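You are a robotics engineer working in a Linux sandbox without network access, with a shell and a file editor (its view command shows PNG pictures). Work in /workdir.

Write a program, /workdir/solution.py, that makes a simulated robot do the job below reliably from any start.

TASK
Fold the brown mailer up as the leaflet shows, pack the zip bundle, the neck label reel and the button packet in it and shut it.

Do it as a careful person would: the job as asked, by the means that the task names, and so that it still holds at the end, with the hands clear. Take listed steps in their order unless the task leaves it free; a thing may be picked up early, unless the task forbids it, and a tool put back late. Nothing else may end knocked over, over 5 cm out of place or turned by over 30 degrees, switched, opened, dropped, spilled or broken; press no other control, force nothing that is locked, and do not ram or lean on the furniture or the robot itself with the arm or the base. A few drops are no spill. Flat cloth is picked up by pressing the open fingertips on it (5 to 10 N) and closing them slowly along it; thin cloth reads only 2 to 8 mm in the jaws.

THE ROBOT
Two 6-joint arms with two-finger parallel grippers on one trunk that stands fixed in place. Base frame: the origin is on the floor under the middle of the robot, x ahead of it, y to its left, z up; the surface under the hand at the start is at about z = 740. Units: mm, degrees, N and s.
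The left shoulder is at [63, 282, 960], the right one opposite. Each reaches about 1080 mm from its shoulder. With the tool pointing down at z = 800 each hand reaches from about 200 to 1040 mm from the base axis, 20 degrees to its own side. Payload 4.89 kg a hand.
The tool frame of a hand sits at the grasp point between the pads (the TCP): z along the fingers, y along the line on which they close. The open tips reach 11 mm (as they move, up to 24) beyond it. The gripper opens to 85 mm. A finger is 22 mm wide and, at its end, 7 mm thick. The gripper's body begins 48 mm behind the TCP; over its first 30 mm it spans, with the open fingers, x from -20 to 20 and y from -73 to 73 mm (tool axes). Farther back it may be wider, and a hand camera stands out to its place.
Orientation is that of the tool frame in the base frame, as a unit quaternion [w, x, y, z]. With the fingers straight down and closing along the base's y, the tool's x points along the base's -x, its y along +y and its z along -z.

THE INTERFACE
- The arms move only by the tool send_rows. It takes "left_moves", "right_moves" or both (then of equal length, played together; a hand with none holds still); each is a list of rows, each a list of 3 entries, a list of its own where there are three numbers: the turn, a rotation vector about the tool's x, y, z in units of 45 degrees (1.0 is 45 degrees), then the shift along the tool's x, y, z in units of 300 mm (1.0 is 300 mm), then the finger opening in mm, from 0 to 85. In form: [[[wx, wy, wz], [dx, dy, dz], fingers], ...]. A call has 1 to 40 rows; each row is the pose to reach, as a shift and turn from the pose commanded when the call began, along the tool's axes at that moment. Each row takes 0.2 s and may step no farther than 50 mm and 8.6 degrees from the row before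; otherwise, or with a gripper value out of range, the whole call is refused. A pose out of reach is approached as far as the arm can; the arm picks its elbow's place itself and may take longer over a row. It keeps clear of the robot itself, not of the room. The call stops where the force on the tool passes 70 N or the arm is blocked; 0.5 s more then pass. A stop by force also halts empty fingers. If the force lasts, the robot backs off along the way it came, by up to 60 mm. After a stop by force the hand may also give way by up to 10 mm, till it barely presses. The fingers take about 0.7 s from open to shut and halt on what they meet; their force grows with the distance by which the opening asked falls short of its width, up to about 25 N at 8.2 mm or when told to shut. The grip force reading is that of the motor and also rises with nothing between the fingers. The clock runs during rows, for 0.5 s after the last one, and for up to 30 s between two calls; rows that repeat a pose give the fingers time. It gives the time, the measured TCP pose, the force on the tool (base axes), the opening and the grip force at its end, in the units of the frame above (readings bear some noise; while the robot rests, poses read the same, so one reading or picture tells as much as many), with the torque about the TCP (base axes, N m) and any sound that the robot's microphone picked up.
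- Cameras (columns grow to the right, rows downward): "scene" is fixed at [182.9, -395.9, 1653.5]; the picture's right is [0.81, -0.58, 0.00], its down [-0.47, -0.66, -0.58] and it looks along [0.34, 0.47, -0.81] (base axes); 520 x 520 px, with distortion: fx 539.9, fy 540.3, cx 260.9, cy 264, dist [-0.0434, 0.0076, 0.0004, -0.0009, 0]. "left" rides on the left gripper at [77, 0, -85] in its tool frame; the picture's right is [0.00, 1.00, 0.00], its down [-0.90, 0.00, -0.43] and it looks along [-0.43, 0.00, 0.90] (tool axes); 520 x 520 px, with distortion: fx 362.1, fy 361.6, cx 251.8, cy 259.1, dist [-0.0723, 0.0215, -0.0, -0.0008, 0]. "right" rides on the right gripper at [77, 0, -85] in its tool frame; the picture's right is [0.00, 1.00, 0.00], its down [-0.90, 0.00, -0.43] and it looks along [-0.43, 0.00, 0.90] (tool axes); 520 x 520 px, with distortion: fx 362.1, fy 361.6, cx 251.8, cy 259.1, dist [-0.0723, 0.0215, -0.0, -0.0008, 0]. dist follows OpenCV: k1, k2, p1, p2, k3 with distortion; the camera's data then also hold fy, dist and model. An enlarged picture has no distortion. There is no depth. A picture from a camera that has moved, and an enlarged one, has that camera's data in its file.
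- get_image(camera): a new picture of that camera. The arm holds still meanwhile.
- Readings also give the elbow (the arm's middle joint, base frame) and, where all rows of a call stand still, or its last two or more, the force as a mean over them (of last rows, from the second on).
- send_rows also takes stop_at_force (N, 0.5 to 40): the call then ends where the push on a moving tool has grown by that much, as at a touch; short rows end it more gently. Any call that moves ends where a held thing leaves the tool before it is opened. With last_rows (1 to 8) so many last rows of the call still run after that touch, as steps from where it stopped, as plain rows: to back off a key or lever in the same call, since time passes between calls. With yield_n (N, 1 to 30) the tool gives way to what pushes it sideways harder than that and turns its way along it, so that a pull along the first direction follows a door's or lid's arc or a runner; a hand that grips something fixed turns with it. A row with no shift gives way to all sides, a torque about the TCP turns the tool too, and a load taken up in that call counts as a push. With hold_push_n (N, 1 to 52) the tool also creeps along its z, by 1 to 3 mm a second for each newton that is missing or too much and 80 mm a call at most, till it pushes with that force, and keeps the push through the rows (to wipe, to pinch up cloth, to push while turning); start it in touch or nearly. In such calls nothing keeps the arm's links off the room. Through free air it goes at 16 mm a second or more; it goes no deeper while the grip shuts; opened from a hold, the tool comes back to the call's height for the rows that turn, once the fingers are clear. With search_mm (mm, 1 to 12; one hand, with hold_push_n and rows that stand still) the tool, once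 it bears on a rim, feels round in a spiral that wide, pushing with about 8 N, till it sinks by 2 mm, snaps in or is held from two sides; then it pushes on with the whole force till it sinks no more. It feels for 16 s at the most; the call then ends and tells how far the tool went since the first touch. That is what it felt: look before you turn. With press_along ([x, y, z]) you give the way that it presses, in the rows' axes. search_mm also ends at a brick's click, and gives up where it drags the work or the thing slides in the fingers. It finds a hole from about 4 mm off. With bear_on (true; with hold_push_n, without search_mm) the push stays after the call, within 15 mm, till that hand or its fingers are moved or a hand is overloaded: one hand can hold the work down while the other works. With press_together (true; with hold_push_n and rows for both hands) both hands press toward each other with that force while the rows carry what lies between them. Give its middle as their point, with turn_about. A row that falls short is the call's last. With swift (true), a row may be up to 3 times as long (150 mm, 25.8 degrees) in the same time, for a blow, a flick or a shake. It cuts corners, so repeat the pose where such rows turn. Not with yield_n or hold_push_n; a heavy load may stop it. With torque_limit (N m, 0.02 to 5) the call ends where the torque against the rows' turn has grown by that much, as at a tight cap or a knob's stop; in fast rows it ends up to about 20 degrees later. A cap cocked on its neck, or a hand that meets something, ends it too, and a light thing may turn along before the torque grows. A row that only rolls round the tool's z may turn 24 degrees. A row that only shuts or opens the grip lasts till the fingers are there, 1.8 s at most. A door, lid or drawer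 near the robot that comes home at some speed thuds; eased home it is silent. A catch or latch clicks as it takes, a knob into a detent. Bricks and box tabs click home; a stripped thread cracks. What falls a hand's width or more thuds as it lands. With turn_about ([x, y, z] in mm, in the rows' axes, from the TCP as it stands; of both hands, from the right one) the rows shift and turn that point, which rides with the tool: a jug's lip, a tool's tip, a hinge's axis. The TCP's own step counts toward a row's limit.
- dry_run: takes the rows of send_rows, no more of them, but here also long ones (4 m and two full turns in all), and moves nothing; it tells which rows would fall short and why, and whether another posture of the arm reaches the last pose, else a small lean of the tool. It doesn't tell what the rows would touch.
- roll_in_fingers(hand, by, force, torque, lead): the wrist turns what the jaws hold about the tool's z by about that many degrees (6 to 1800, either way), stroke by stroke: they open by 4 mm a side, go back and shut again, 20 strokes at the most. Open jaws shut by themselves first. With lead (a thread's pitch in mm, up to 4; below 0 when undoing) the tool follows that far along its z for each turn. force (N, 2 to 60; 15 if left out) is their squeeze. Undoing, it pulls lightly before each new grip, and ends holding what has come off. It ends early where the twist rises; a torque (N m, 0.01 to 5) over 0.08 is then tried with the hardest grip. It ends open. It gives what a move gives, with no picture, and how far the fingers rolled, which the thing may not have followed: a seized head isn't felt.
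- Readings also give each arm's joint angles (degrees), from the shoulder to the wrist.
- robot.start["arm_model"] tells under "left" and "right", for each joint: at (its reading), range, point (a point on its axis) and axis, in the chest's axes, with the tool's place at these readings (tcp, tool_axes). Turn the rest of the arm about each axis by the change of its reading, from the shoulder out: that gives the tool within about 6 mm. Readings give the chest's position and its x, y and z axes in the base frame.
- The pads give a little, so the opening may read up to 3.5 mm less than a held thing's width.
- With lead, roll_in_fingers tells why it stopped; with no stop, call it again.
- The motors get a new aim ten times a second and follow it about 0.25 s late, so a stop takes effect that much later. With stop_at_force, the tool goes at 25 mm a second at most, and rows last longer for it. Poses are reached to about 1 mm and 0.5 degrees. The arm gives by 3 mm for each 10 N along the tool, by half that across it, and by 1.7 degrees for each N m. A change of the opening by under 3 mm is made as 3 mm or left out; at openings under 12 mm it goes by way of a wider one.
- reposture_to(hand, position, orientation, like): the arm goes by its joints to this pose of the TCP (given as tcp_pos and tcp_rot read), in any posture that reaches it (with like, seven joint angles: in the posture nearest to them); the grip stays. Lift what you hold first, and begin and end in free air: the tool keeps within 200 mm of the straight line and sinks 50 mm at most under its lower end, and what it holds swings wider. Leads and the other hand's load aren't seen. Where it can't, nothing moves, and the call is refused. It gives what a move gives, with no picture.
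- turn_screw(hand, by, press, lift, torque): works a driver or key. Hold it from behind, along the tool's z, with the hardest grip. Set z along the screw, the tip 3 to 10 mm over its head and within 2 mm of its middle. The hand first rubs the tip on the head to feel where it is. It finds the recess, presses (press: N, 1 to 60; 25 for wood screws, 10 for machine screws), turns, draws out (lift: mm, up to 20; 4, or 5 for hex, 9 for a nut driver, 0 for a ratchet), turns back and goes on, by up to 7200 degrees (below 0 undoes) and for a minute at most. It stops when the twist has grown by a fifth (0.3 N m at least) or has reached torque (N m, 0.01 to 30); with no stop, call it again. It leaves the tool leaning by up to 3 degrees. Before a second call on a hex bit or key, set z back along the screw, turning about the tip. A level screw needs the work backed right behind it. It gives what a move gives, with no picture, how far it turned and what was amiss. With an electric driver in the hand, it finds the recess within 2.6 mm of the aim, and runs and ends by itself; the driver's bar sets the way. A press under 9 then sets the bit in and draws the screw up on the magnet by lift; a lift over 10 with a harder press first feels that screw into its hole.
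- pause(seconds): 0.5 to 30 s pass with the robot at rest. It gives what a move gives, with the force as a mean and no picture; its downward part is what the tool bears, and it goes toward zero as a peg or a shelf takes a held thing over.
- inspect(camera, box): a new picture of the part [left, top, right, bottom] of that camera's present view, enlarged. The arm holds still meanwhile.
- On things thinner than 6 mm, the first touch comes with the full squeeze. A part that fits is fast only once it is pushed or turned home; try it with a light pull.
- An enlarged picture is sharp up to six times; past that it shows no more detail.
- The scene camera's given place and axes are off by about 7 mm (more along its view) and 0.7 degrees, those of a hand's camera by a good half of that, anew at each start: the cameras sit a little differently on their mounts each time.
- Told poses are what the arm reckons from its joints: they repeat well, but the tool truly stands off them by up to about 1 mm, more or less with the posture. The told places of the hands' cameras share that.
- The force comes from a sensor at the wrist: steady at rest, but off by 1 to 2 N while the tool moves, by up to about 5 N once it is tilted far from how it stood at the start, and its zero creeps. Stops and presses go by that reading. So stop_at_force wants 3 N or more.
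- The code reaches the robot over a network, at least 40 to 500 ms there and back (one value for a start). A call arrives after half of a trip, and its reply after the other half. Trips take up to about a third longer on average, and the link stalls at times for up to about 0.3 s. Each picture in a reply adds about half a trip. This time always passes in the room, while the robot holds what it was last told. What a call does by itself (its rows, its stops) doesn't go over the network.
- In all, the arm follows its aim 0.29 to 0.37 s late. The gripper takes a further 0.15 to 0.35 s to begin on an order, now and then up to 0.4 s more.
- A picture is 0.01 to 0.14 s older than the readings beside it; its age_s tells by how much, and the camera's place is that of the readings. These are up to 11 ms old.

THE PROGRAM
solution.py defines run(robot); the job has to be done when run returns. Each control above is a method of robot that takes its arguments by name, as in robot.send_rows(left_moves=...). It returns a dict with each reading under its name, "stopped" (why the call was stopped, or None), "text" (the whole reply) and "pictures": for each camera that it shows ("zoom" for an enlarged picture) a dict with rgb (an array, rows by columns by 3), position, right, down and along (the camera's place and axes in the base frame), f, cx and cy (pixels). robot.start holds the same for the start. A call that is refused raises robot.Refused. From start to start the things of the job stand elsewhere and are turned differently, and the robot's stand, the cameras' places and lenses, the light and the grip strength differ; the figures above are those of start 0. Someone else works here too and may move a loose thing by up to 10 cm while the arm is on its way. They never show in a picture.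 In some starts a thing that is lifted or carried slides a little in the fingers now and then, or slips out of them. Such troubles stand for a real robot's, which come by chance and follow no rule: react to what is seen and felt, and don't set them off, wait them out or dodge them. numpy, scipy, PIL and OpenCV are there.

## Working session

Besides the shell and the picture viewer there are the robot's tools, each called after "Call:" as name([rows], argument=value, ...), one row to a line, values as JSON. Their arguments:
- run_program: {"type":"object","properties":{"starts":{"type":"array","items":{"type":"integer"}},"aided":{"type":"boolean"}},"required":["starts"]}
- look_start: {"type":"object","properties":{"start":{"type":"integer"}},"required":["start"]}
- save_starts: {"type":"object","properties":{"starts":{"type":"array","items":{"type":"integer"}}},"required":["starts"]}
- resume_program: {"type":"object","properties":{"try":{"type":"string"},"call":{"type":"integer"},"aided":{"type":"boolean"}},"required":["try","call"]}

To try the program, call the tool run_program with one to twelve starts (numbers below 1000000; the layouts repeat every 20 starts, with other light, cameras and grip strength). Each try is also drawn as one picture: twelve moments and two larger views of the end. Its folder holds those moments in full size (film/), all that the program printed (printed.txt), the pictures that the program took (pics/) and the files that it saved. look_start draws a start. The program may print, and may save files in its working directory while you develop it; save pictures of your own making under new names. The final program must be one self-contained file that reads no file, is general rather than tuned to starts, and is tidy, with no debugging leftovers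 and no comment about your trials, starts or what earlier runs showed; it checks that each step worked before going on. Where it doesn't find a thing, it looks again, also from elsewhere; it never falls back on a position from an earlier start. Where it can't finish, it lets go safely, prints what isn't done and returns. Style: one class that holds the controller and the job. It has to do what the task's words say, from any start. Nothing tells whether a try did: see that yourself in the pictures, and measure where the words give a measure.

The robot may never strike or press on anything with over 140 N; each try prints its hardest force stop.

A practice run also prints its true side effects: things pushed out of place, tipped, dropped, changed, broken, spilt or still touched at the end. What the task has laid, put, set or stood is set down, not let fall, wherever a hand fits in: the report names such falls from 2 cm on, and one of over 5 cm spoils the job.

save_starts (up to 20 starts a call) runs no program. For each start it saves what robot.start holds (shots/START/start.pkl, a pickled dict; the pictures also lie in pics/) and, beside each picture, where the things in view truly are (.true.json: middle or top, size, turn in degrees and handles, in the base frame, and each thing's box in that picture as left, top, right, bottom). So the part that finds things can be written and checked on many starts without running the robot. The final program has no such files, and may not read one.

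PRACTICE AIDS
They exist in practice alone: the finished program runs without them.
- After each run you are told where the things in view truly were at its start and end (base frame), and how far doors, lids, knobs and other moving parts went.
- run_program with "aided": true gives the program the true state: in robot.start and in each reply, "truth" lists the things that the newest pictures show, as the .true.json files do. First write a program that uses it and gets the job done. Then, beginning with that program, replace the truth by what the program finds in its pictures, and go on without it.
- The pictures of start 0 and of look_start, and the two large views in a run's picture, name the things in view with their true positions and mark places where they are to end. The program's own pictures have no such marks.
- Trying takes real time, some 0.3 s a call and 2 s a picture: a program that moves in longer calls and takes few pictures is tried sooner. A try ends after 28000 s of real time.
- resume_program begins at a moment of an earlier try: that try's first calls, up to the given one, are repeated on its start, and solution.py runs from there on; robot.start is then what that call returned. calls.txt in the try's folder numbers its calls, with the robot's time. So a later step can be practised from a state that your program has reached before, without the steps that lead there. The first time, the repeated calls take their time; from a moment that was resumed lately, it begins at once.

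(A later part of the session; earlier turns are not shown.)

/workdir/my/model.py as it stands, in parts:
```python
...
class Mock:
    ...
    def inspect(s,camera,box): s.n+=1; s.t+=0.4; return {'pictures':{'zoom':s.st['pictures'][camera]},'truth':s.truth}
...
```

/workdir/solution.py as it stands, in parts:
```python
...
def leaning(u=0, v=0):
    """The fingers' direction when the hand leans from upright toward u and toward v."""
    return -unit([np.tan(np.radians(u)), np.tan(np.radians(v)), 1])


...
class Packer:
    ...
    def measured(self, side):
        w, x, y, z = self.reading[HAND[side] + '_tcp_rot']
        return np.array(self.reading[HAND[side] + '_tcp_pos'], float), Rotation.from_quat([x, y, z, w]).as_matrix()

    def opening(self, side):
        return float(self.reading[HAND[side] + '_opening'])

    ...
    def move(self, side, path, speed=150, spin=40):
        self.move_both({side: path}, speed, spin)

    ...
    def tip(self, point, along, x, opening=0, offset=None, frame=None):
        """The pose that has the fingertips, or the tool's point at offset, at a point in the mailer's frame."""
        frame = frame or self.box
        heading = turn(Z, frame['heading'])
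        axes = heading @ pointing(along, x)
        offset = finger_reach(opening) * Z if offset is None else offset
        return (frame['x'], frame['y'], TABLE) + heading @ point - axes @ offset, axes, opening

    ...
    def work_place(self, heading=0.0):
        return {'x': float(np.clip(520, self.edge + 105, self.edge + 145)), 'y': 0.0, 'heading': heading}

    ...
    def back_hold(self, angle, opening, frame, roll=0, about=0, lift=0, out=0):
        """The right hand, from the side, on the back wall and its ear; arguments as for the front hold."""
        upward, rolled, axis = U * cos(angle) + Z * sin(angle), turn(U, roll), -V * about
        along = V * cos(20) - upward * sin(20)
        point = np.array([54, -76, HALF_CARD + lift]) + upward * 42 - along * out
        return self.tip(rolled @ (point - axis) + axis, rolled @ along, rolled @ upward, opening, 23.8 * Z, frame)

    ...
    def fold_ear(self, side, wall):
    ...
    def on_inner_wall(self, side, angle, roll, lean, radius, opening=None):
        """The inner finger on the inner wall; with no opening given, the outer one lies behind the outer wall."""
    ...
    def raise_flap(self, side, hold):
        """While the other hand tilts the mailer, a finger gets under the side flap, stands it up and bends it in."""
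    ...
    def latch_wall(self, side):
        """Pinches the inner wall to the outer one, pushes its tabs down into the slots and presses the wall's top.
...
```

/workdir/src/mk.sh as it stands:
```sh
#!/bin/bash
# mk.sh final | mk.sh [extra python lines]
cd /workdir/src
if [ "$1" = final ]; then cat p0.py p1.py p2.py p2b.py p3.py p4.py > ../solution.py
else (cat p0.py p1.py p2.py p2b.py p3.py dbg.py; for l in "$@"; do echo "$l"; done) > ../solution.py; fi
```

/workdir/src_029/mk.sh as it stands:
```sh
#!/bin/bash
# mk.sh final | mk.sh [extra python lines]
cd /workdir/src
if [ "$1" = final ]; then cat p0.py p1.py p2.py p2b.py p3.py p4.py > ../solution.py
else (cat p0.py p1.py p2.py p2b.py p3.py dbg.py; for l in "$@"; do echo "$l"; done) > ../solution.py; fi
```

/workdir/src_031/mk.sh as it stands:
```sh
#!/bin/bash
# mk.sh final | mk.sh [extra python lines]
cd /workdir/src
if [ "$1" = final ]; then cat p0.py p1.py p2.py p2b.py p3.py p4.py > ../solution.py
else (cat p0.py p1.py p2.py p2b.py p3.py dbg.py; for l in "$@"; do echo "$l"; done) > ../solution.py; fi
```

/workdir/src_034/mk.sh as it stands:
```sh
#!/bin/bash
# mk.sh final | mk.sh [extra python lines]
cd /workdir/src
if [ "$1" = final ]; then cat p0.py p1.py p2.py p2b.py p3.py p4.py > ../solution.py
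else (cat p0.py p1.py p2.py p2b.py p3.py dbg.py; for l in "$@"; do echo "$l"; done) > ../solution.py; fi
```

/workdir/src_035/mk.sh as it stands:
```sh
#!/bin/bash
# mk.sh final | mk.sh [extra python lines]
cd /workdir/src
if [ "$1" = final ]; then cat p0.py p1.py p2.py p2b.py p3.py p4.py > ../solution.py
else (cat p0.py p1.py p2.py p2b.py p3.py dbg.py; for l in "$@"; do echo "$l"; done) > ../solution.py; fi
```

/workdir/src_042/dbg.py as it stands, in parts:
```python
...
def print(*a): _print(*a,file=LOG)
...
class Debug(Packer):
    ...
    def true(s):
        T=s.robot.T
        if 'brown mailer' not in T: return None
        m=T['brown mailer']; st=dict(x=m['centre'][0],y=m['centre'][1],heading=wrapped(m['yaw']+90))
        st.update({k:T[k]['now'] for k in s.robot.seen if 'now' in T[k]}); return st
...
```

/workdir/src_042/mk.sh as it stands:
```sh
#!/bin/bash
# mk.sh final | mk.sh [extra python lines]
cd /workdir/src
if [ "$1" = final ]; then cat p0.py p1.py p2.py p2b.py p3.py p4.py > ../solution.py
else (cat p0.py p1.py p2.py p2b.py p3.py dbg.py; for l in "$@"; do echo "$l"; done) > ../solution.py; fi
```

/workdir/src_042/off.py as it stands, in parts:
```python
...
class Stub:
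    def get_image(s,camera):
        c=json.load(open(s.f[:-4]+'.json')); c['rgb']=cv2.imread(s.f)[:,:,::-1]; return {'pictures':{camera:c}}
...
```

View /workdir/my/m103.png

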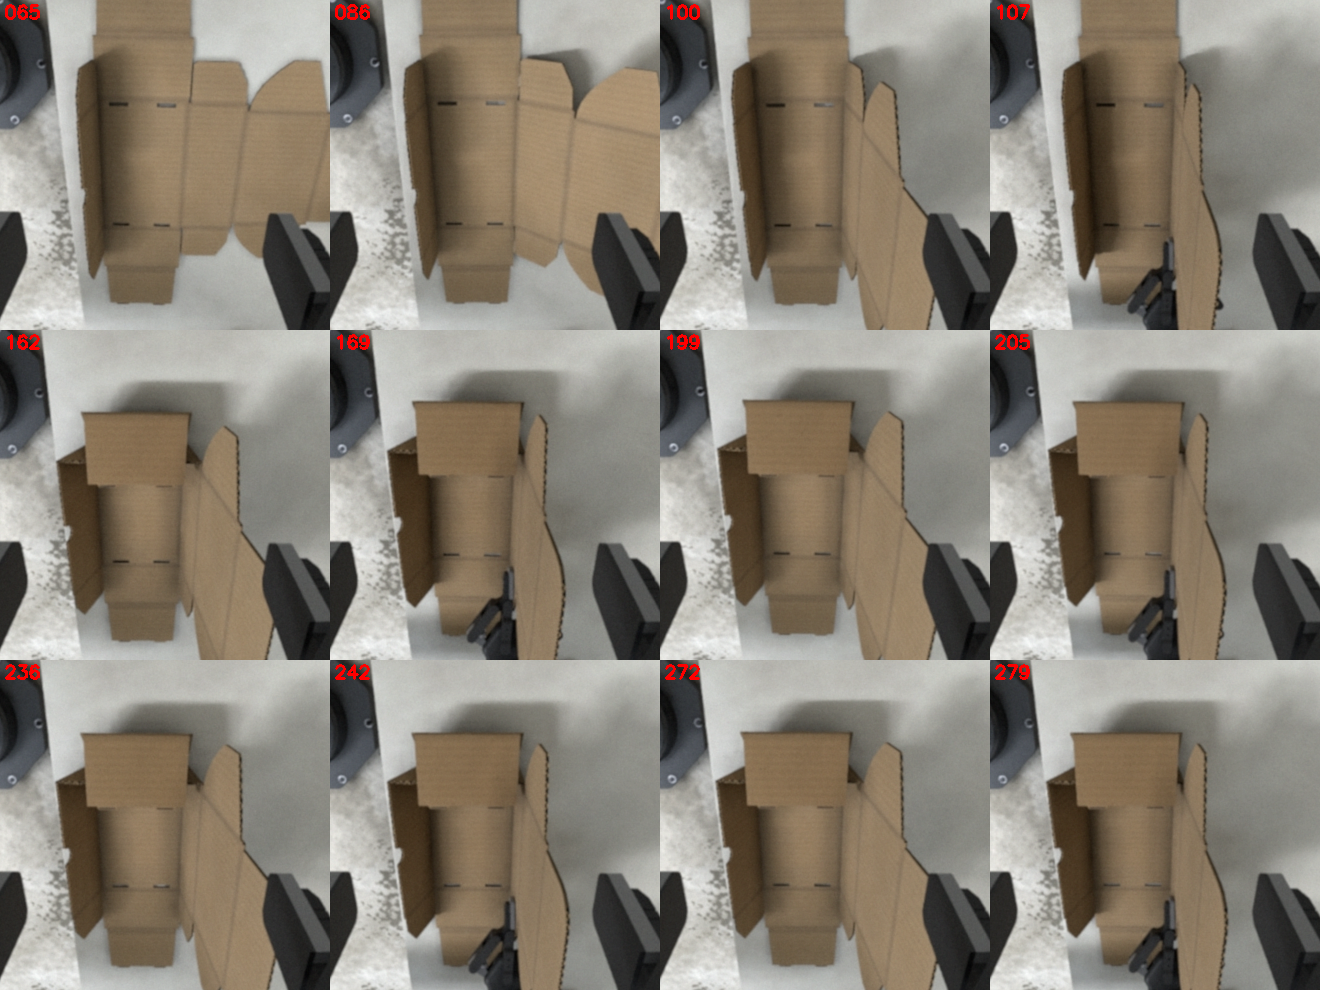

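View /workdir/my/m042.png

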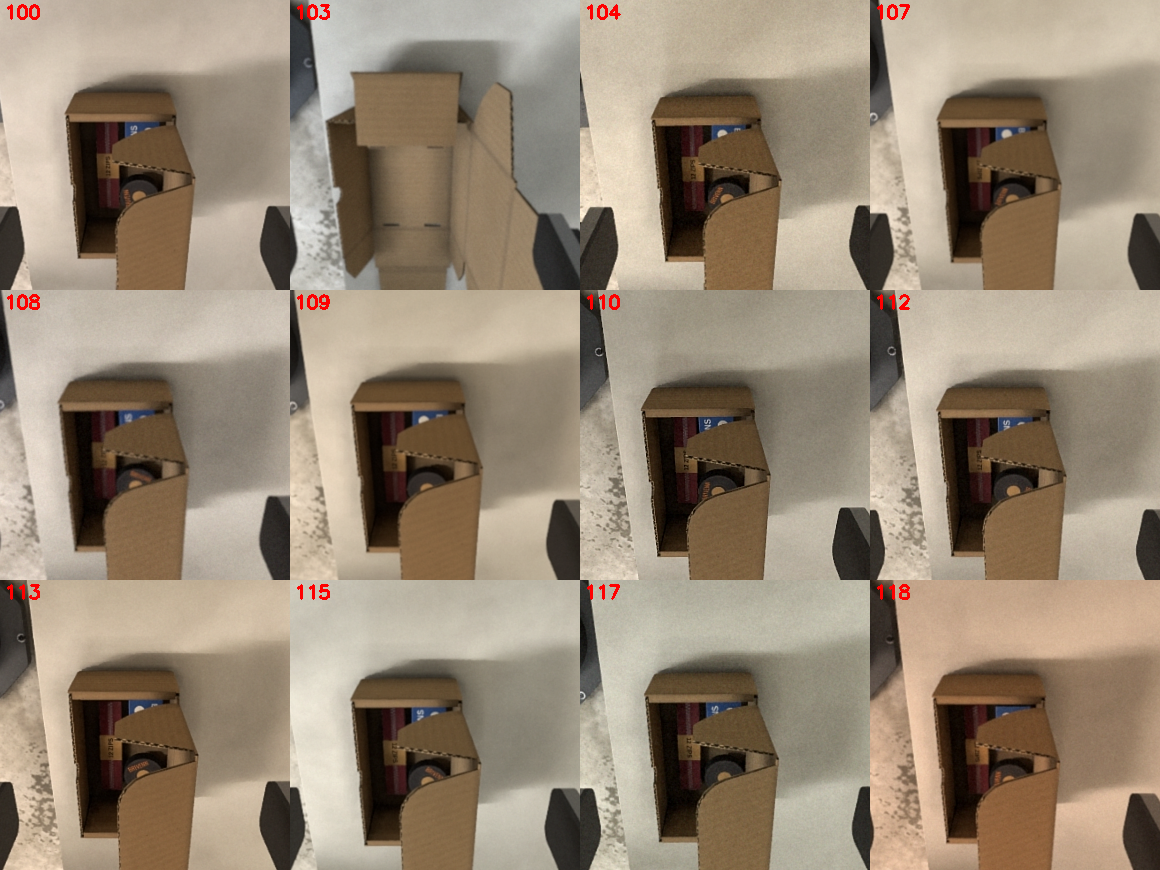

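```bash
cd /workdir; sed -n 99,131p runs/042_start103/calls.txt | tr '\n' ';'; cd src; cat > exp43.py <<'E'
def run(robot):
    try:
        P=Debug(robot); P.edge=450; P.box=dict(x=555.,y=0.,heading=0.,front=82,back=87)
        t=P.true(); print('START',t)
        P.aim[1]=P.on_inner_wall(1,90,14,25,40,50); print('offset',P.measured(1)[0]-P.aim[1][0],P.opening(1))
        P.move(1,[P.on_inner_wall(1,90,roll,25,40,52) for roll in (30,50,70)]+[P.on_inner_wall(1,90,90,22,36)],60)
        for step in ((105, 16, 36), (120, 10, 38), (135, 5, 41), (150, 0, 48)):
            P.move(1, [P.on_inner_wall(1, 90, *step)], 40)
            print({k:v['now'] for k,v in P.robot.T.items() if 'now' in v and ('left' in k or k in('front','back'))})
        P.robot.get_image(camera='left'); P.robot.get_image(camera='right'); P.robot.inspect(camera='scene',box=[130,200,290,360])
        P.latch_wall(1)
    except Exception: print(traceback.format_exc())
E
./mk.sh "$(cat exp43.py)"; python3 -c "import ast;ast.parse(open('/workdir/solution.py').read());print('ok')"
```

```text
99 259.7 s pause;100 261.8 s send_rows;101 263.1 s send_rows;102 267.3 s send_rows;103 268.9 s send_rows;104 270.6 s send_rows;105 274.3 s send_rows;106 277.2 s send_rows;107 279.0 s send_rows;108 280.1 s send_rows;109 281.3 s send_rows;110 282.6 s send_rows;111 283.9 s send_rows;112 285.4 s send_rows;113 286.7 s send_rows;114 288.0 s send_rows;115 289.2 s send_rows;116 290.5 s send_rows;117 292.9 s send_rows;118 295.6 s send_rows;119 298.4 s send_rows;120 300.5 s send_rows;121 302.2 s send_rows;122 303.3 s send_rows;123 306.0 s send_rows;124 308.2 s send_rows;125 310.4 s send_rows;126 312.2 s send_rows;127 313.7 s send_rows;128 315.6 s send_rows;129 317.5 s send_rows;130 323.6 s send_rows;131 323.9 s get_image;ok
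```

Call:
resume_program(try="042_start103", call=105, aided=true)

```text
start 103: the program ran to its end; ended at 316 s after 25 calls; force stops 0; side effects: trims box back is still touched; trims box right back ear is still touched; picture: runs/043_start103/film.png
truly, at the start (base frame, mm): brown mailer middle [581.0, 27.0, 741.0], turned -97.0 degrees; zip bundle middle [717.0, 321.0, 748.0], turned -153.0 degrees; brown mailer inside top [585.0, 27.0, 743.0], turned -97.0 degrees; neck label reel middle [536.0, -265.0, 748.0], turned -2.0 degrees; button packet middle [698.0, -345.0, 748.0], turned 25.0 degrees; brown mailer left wall top middle [602.0, 194.0, 741.0], turned to 0.0 degrees (shut 90.0, open 0.0); brown mailer left inner wall middle [607.0, 232.0, 741.0], turned to 0.0 degrees (shut 90.0, open 0.0); brown mailer left outer wall middle [597.0, 155.0, 741.0], turned to -0.0 degrees (shut 90.0, open 0.0); brown mailer left front ear middle [508.0, 152.0, 741.0], turned to -0.0 degrees (shut 90.0, open 0.0); brown mailer left back ear middle [683.0, 129.0, 741.0], turned to 0.0 degrees (shut 90.0, open 0.0); brown mailer front wall middle [492.0, 39.0, 741.0], turned to 0.0 degrees (shut 90.0, open 0.0); brown mailer back wall middle [670.0, 16.0, 741.0], turned to -0.0 degrees (shut 90.0, open 0.0); brown mailer left lid wing middle [770.0, 112.0, 741.0], turned to 0.0 degrees (shut 90.0, open 0.0); brown mailer right inner wall middle [554.0, -177.0, 741.0], turned to 0.0 degrees (shut 90.0, open 0.0); brown mailer right wall top middle [559.0, -139.0, 741.0], turned to 0.0 degrees (shut 90.0, open 0.0); brown mailer lid middle [757.0, 4.0, 741.0], turned to -0.0 degrees (shut 90.0, open 0.0)
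truly, at the end (base frame, mm): brown mailer middle [553.0, -10.0, 742.0], turned -90.0 degrees; zip bundle middle [728.0, 390.0, 748.0], turned 180.0 degrees; brown mailer inside top [557.0, -10.0, 743.0], turned -90.0 degrees; neck label reel middle [530.0, -390.0, 748.0], turned 30.0 degrees; brown mailer right back ear middle [609.0, -124.0, 776.0], turned to -0.2 degrees (shut 90.0, open 0.0); brown mailer right lid wing middle [614.0, -118.0, 864.0], turned to 0.0 degrees (shut 90.0, open 0.0); brown mailer right outer wall middle [553.0, -139.0, 742.0], turned to 0.5 degrees (shut 90.0, open 0.0); brown mailer back wall middle [609.0, -10.0, 777.0], turned to 86.7 degrees (shut 90.0, open 0.0); brown mailer right wall top middle [552.0, -178.0, 742.0], turned to 1.1 degrees (shut 90.0, open 0.0); brown mailer lid middle [614.0, -10.0, 865.0], turned to 0.3 degrees (shut 90.0, open 0.0); brown mailer left inner wall middle [554.0, 95.0, 813.0], turned to 73.6 degrees (shut 90.0, open 0.0); brown mailer left wall top middle [554.0, 129.0, 800.0], turned to 39.5 degrees (shut 90.0, open 0.0); brown mailer left lid wing middle [615.0, 98.0, 864.0], turned to -1.4 degrees (shut 90.0, open 0.0); brown mailer right front ear middle [485.0, -123.0, 773.0], turned to -0.7 degrees (shut 90.0, open 0.0); brown mailer right inner wall middle [552.0, -216.0, 744.0], turned to 1.1 degrees (shut 90.0, open 0.0); brown mailer left front ear middle [508.0, 82.0, 782.0], turned to 85.2 degrees (shut 90.0, open 0.0)
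truly, parts that move: brown mailer left wall top turns from 90 (shut) to 0 (open) degrees: 0 at the start, 0 to 74.1 on the way, 39.5 at the end; brown mailer left inner wall turns from 90 (shut) to 0 (open) degrees: 0 at the start, 0 to 123.6 on the way, 73.6 at the end; brown mailer left outer wall turns from 90 (shut) to 0 (open) degrees: -0 at the start, -0.2 to 90.4 on the way, 50.7 at the end; brown mailer left front ear turns from 90 (shut) to 0 (open) degrees: -0 at the start, -9.4 to 149.5 on the way, 85.2 at the end; brown mailer left back ear turns from 90 (shut) to 0 (open) degrees: 0 at the start, -4.3 to 146.3 on the way, 84.4 at the end; brown mailer front wall turns from 90 (shut) to 0 (open) degrees: 0 at the start, 0 to 139.6 on the way, 65.7 at the end; brown mailer back wall turns from 90 (shut) to 0 (open) degrees: -0 at the start, -0 to 87.5 on the way, 86.7 at the end; brown mailer left lid wing turns from 90 (shut) to 0 (open) degrees: 0 at the start, -1.4 to 1.3 on the way, -1.4 at the end
```

```bash
cd /workdir; cp final_042.py solution.py; cut -c1-260 runs/043_start103/log.txt; ls runs/043_start103/pics | grep png
```

```text
START {'x': 553.0, 'y': -10.0, 'heading': 0.0, 'right back ear': 1.2, 'left inner': 6.7, 'left top': 7.4, 'left wing': 1.3, 'right wing': 0.0, 'right outer': 0.6, 'back': 86.5, 'left outer': 85.4, 'left front ear': 87.4, 'left back ear': 88.9, 'right top': 1.2
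offset [-0.7  0.9 -0.2] 49.6
  #1 run:1340 |l p[-12.  84.  92.] e[-0.2  0.5  1.3] F[ 0. -1.  3.] o44.4 c[-3. -9.] z2 h0 b=87 lfe=90 lbe=90 lO=90 lT=53 lI=31
  #2 run:1342 |l p[-12.  82.  86.] e[-0.1  0.9  1.2] F[ 0. -0.  3.] o41.5 c[-3. -9.] z2 h0 b=87 lfe=89 lbe=89 lO=88 lT=72 lI=32
{'left inner': 32.2, 'left top': 72.3, 'left wing': 1.3, 'back': 86.6, 'left outer': 88.0, 'left front ear': 89.2, 'left back ear': 89.2}
  #3 run:1342 |l p[-12.  80.  79.] e[-0.3  1.   1.7] F[-0.  0.  3.] o41.5 c[-2. -9.] z2 h0 b=87 lfe=90 lbe=89 lO=88 lT=74 lI=49
{'left inner': 49.1, 'left top': 74.1, 'left wing': 1.3, 'back': 86.6, 'left outer': 88.3, 'left front ear': 90.2, 'left back ear': 89.3}
  #4 run:1342 |l p[-13.  79.  70.] e[-0.6  0.4  1. ] F[ 0. -1.  3.] o38.0 c[-3. -9.] z2 h0 b=87 lfe=89 lbe=89 lO=88 lT=71 lI=71
{'left inner': 71.0, 'left top': 71.1, 'left wing': 1.3, 'back': 86.6, 'left outer': 88.1, 'left front ear': 88.6, 'left back ear': 89.2}
  #5 run:1342 |l p[-12.  79.  58.] e[-0.3  0.3  1.3] F[ 0. -2.  3.] o33.1 c[-2. -9.] z2 h0 b=87 lfe=89 lbe=89 lO=89 lT=68 lI=91
{'left inner': 90.7, 'left top': 67.9, 'left wing': 1.3, 'back': 86.6, 'left outer': 88.8, 'left front ear': 88.9, 'left back ear': 89.3}
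  #9 latch_wall:1025 |l p[-13.  74.  44.] e[-0.8  0.6  0.4] F[ 0. -0.  1.] o44.4 c[-2. -9.] z2 h0 f=67 b=87 lfe=89 lbe=89 lO=89 lT=64 lI=90
  #10 latch_wall:1027 |l p[-12.  73.  30.] e[-0.5  0.2  0.9] F[ 1. -1. -0.] o44.4 c[-2. -9.] z2 h0 f=67 b=86 lfe=89 lbe=89 lO=89 lT=64 lI=95
  #11 latch_wall:1027 |l p[-12.  78.  30.] e[-0.1 -0.1 -0.4] F[ 0. -2. -1.] o34.8 c[-2. -8.] z2 h0 f=67 b=86 lfe=89 lbe=89 lO=89 lT=63 lI=102
  #12 latch_wall:1027 |l p[-12.  82.  32.] e[ 0.  -0.3  0.2] F[ 2. -6. -1.] o25.5 c[-2. -6.] z3 h-1 f=67 b=86 lfe=89 lbe=89 lO=90 lT=59 lI=112
  #13 latch_wall:1027 |l p[-11.  84.  33.] e[ 0.9 -2.6  0.8] F[  3. -12.  -1.] o18.3 c[-2. -3.] z4 h-1 f=67 b=86 lfe=90 lbe=90 lO=90 lT=57 lI=115
  #14 latch_wall:1027 |l p[-12.  87.  32.] e[ 0.3 -2.8  0.3] F[  3. -14.   0.] o13.3 c[-2. -2.] z3 h-1 f=66 b=86 lfe=90 lbe=90 lO=90 lT=54 lI=122 rbe=-2
  #15 latch_wall:1027 |l p[-12.  88.  32.] e[-0.3 -2.3  0.3] F[  3. -14.  -1.] o9.6 c[-2. -2.] z3 h-1 f=66 b=86 lfe=90 lbe=90 lO=90 lT=56 lI=124 rbe=-2
  #16 latch_wall:1030 |l p[-12.  88.  32.] e[ 0.  -2.5  0.1] F[  4. -15.  -1.] o9.6 c[-2. -3.] z3 h-1 f=66 b=86 lfe=90 lbe=90 lO=90 lT=56 lI=123 rbe=-2
  #17 latch_wall:1031 |l p[-11.  84.  31.] e[ 0.8 -6.5 -0.4] F[ 0. -3. -1.] o26.7 c[-1. -7.] z3 h-1 f=66 b=86 lfe=90 lbe=90 lO=90 lT=51 lI=121
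  #18 latch_wall:1032 |l p[-13.  92. 116.] e[-1.1  1.3  0.5] F[ 0.  0. -1.] o26.4 c[-1. -6.] z8 h-1 b=86 lfe=83 lbe=85 lO=54 lT=36 lI=74 rO=3
  #19 latch_wall:1033 |l p[-12.  91. 116.] e[-0.4  0.4  0.3] F[ 0.  0. -1.] o0.0 c[-1. -6.] z8 h-1 b=86 lfe=83 lbe=84 lO=51 lT=37 lI=74 rO=3
  #20 latch_wall:1034 |l p[-13.  91. 106.] e[-0.7  0.9  0.7] F[-0.  0.  1.] o0.0 c[-1. -7.] z6 h-1 b=86 lfe=82 lbe=84 lO=50 lT=40 lI=76 rO=2
  #21 latch_wall:1036 |l p[-12.  90.  98.] e[-0.3  1.1 14.5] F[0. 0. 3.] o0.0 c[-1. -9.] z1 h-1 b=87 lfe=86 lbe=84 lO=51 lT=40 lI=76 STOP touch
  #22 latch_wall:1036 |l p[-12.  90.  98.] e[-0.2  0.6 14.5] F[0. 0. 3.] o0.0 c[-1. -9.] z1 h-1 b=87 lfe=86 lbe=84 lO=51 lT=40 lI=76 STOP touch
  #23 latch_wall:1036 |l p[-12.  90.  98.] e[ 0.1  0.7 14.5] F[0. 0. 2.] o0.0 c[ -1. -10.] z1 h-1 b=86 lfe=86 lbe=84 lO=51 lT=40 lI=76 STOP touch
  #24 latch_wall:1037 |l p[-13.  91. 142.] e[-0.8  0.7 -1.2] F[-0.  0. -1.] o0.0 c[ -2. -10.] z2 h0 b=87 lfe=85 lbe=84 lO=51 lT=40 lI=74
  #25 latch_wall:1038 |l p[-38. 151. 172.] e[-0.8  0.9 -1.2] F[-0.  0. -1.] o0.0 c[ -2. -10.] z2 h0 b=87 lT=40 lI=74
141_left.png
142_right.png
143_zoom.png
```

```bash
cd /workdir; cd src; cat > exp44.py <<'E'
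def run(robot):
    try:
        P=Debug(robot); P.edge=450; frame=P.work_place(); P.box=dict(frame,front=82,back=87)
        t=P.true(); print('START',t)
        P.aim[1]=P.tip((60,185,150),leaning(0,50),Z); print('offset',P.measured(1)[0]-P.aim[1][0],P.opening(1))
        def hold(tilted=False):
            if tilted: return P.back_hold(80, 0, frame, roll=7, about=150, lift=8)
            return P.back_hold(87, 0, frame, lift=-2)
        P.aim[-1]=hold(); print('offset',P.measured(-1)[0]-P.aim[-1][0],P.opening(-1))
        d=P.measured(1)[0]-P.aim[1][0]; P.box['x']+=d[0]; P.box['y']+=d[1]; P.aim[1]=P.tip((60,185,150),leaning(0,50),Z)
        for wall in ('back','front'): P.fold_ear(1,wall)
        P.raise_flap(1,hold)
    except Exception: print(traceback.format_exc())
E
./mk.sh "$(cat exp44.py)"; python3 -c "import ast;ast.parse(open('/workdir/solution.py').read());print('ok')"
```

```text
ok
```

Call:
resume_program(try="042_start103", call=84, aided=true)

```text
start 103: the program ran to its end; ended at 262 s after 16 calls; force stops 0; side effects: trims box back is still touched; trims box right back ear is still touched; picture: runs/044_start103/film.png
truly, at the start (base frame, mm): brown mailer middle [581.0, 27.0, 741.0], turned -97.0 degrees; zip bundle middle [717.0, 321.0, 748.0], turned -153.0 degrees; brown mailer inside top [585.0, 27.0, 743.0], turned -97.0 degrees; neck label reel middle [536.0, -265.0, 748.0], turned -2.0 degrees; button packet middle [698.0, -345.0, 748.0], turned 25.0 degrees; brown mailer left wall top middle [602.0, 194.0, 741.0], turned to 0.0 degrees (shut 90.0, open 0.0); brown mailer left inner wall middle [607.0, 232.0, 741.0], turned to 0.0 degrees (shut 90.0, open 0.0); brown mailer left outer wall middle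 [597.0, 155.0, 741.0], turned to -0.0 degrees (shut 90.0, open 0.0); brown mailer left front ear middle [508.0, 152.0, 741.0], turned to -0.0 degrees (shut 90.0, open 0.0); brown mailer left back ear middle [683.0, 129.0, 741.0], turned to 0.0 degrees (shut 90.0, open 0.0); brown mailer front wall middle [492.0, 39.0, 741.0], turned to 0.0 degrees (shut 90.0, open 0.0); brown mailer back wall middle [670.0, 16.0, 741.0], turned to -0.0 degrees (shut 90.0, open 0.0); brown mailer left lid wing middle [770.0, 112.0, 741.0], turned to 0.0 degrees (shut 90.0, open 0.0); brown mailer right inner wall middle [554.0, -177.0, 741.0], turned to 0.0 degrees (shut 90.0, open 0.0); brown mailer right wall top middle [559.0, -139.0, 741.0], turned to 0.0 degrees (shut 90.0, open 0.0); brown mailer lid middle [757.0, 4.0, 741.0], turned to -0.0 degrees (shut 90.0, open 0.0)
truly, at the end (base frame, mm): brown mailer middle [553.0, -10.0, 742.0], turned -90.0 degrees; zip bundle middle [728.0, 390.0, 748.0], turned 180.0 degrees; brown mailer inside top [557.0, -10.0, 743.0], turned -90.0 degrees; neck label reel middle [530.0, -390.0, 748.0], turned 30.0 degrees; brown mailer right back ear middle [609.0, -124.0, 776.0], turned to 0.8 degrees (shut 90.0, open 0.0); brown mailer left inner wall middle [552.0, 196.0, 743.0], turned to 1.1 degrees (shut 90.0, open 0.0); brown mailer left wall top middle [552.0, 158.0, 742.0], turned to 0.0 degrees (shut 90.0, open 0.0); brown mailer right lid wing middle [614.0, -118.0, 865.0], turned to 0.0 degrees (shut 90.0, open 0.0); brown mailer right outer wall middle [553.0, -139.0, 742.0], turned to 0.3 degrees (shut 90.0, open 0.0); brown mailer back wall middle [609.0, -10.0, 777.0], turned to 86.6 degrees (shut 90.0, open 0.0); brown mailer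 left front ear middle [514.0, 93.0, 778.0], turned to 56.3 degrees (shut 90.0, open 0.0); brown mailer left outer wall middle [552.0, 119.0, 742.0], turned to 0.5 degrees (shut 90.0, open 0.0); brown mailer right wall top middle [553.0, -178.0, 742.0], turned to 0.2 degrees (shut 90.0, open 0.0); brown mailer lid middle [613.0, -10.0, 865.0], turned to 0.3 degrees (shut 90.0, open 0.0); brown mailer right front ear middle [495.0, -124.0, 775.0], turned to -0.8 degrees (shut 90.0, open 0.0); brown mailer left back ear middle [584.0, 83.0, 777.0], turned to 84.3 degrees (shut 90.0, open 0.0)
truly, parts that move: brown mailer left wall top turns from 90 (shut) to 0 (open) degrees: 0 at the start, 0 to 3.8 on the way, 0 at the end; brown mailer left inner wall turns from 90 (shut) to 0 (open) degrees: 0 at the start, 0 to 1.2 on the way, 1.1 at the end; brown mailer left outer wall turns from 90 (shut) to 0 (open) degrees: -0 at the start, -0.3 to 2.5 on the way, 0.5 at the end; brown mailer left front ear turns from 90 (shut) to 0 (open) degrees: -0 at the start, -9.4 to 98.8 on the way, 56.3 at the end; brown mailer left back ear turns from 90 (shut) to 0 (open) degrees: 0 at the start, -4.3 to 146.4 on the way, 84.3 at the end; brown mailer front wall turns from 90 (shut) to 0 (open) degrees: 0 at the start, 0 to 139.6 on the way, 82.7 at the end; brown mailer back wall turns from 90 (shut) to 0 (open) degrees: -0 at the start, -0 to 90.6 on the way, 86.6 at the end; brown mailer left lid wing turns from 90 (shut) to 0 (open) degrees: 0 at the start, 0 to 1.3 on the way, 1.3 at the end
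```

```bash
cd /workdir; cp final_042.py solution.py; cut -c1-260 runs/044_start103/log.txt; sed -n 78,100p runs/042_start103/calls.txt | tr '\n' ';'
```

```text
START {'x': 553.0, 'y': 1.0, 'heading': 0.0, 'right back ear': 0.0, 'right wing': 0.0, 'right outer': 0.1, 'back': 86.9, 'right top': 0.2, 'left wing': 1.3, 'right front ear': -0.9, 'lid': 0.4, 'right inner': -0.0, 'front': 82.7, 'left back ear': -1.0}
offset [-1.   1.7 -0.5] 0.0
offset [-1.8 -1.1  1.6] 2.9
  #1 fold_ear:970 |l p[ 86. 147.  40.] e[ 0.1 -0.6 -0.2] F[ 0. -1. -1.] o0.0 c[-1.  -0.7] z2 h0 b=87
  #2 turn_in:947 |l p[ 16. 108.  43.] e[-0.3 -0.1  0.2] F[ 1.  1. -0.] o0.0 c[-4.  -2.7] z2 h2 b=87 lbe=104 rbe=2
  #3 turn_in:948 |l p[ 58. 145.  41.] e[-0.3 -0.9  0.2] F[-0. -2. -1.] o0.0 c[-2.  -1.7] z2 h1 b=87 lbe=52
  #4 turn_in:949 |l p[ 58. 145.  41.] e[-0.1 -0.4  0.4] F[-0. -2. -1.] o44.4 c[-2.  -1.7] z2 h0 b=87 lbe=52
  #5 turn_in:950 |l p[ 37. 111.  41.] e[ 0.4 -0.4 -0.1] F[-0. -0. -1.] o44.4 c[-2.  -1.7] z2 h0 b=87 lbe=101
  #6 turn_in:951 |l p[41. 82. 42.] e[-0.1 -0.4  0.1] F[-1. -0. -0.] o35.7 c[-1.  -1.7] z2 h0 b=87 lbe=146
  #8 turn_in:956 |l p[ 44. 185.  56.] e[-0.1 -0.6 -0.5] F[-0. -2. -0.] o44.4 c[-1.  -1.7] z2 h0 b=87 lbe=84
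  #9 fold_ear:970 |l p[-89. 146.  38.] e[-0.3 -1.2  0. ] F[ 0. -2. -1.] o0.0 c[-1.  -1.7] z2 h0 b=87
  #10 turn_in:947 |l p[-19. 108.  42.] e[ 0.5 -0.3 -0.1] F[-1. -0. -1.] o0.0 c[ -1.  -11.7] z3 h0 b=88 lfe=87 lbe=84
  #11 turn_in:948 |l p[-58. 145.  41.] e[ 0.5 -0.7 -0. ] F[-0. -2. -1.] o0.0 c[ -1.  -11.7] z2 h0 b=87 lfe=43 lbe=84
  #12 turn_in:949 |l p[-58. 145.  41.] e[ 0.5 -0.9 -0. ] F[-0. -2. -1.] o45.2 c[ -1.  -11.7] z2 h0 b=87 lfe=43 lbe=84
  #13 turn_in:950 |l p[-40. 107.  42.] e[ 0.6 -0.5  0. ] F[1. 0. 0.] o45.5 c[ -3.  -11.7] z2 h1 b=87 lfe=86 lbe=84
  #14 turn_in:951 |l p[-46.  83.  42.] e[-3.1  5.4  0. ] F[-13.  23.   2.] o29.3 c[ -2.  -26.7] z3 h6 b=90 lfe=98 lbe=84 rbe=7
  #16 turn_in:956 |l p[-46. 183.  56.] e[-0.5 -0.9  0.2] F[-0. -2. -1.] o44.7 c[ -1.  -11.7] z2 h0 b=87 lfe=56
Traceback (most recent call last):
  File "solution.py", line 1345, in run
    for wall in ('back','front'): P.fold_ear(1,wall)
                                  ~~~~~~~~~~^^^^^^^^
  File "solution.py", line 971, in fold_ear
    self.turn_in(side, at, 148)
    ~~~~~~~~~~~~^^^^^^^^^^^^^^^
  File "solution.py", line 958, in turn_in
    raise Setback('the fingers jammed on an ear or a wing')
<run_path>.Setback: the fingers jammed on an ear or a wing

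78 202.8 s get_image;79 212.3 s send_rows;80 214.2 s send_rows;81 216.0 s send_rows;82 217.1 s send_rows;83 217.3 s get_image;84 223.2 s send_rows;85 224.9 s send_rows;86 228.3 s send_rows;87 230.4 s send_rows;88 232.1 s send_rows;89 234.2 s send_rows;90 236.9 s send_rows;91 240.7 s pause;92 242.8 s send_rows;93 244.7 s send_rows;94 248.0 s send_rows;95 250.1 s send_rows;96 251.8 s send_rows;97 253.8 s send_rows;98 255.9 s send_rows;99 259.7 s pause;100 261.8 s send_rows;
```

```bash
cd /workdir; ls; cmp solution.py final_042.py && echo same; ls src
```

```text
final_035.py
final_042.py
final_next.py
my
pics
runs
shots
solution.py
src
src_029
src_031
src_034
src_035
src_042
start0
same
dbg.py
ed.py
exp40.py
exp43.py
exp44.py
inj.py
inj2.py
mk.sh
mock.py
off.py
p0.py
p1.py
p2.py
p2b.py
p3.py
p4.py
res.py
t1.py
t2.py
t3.py
```

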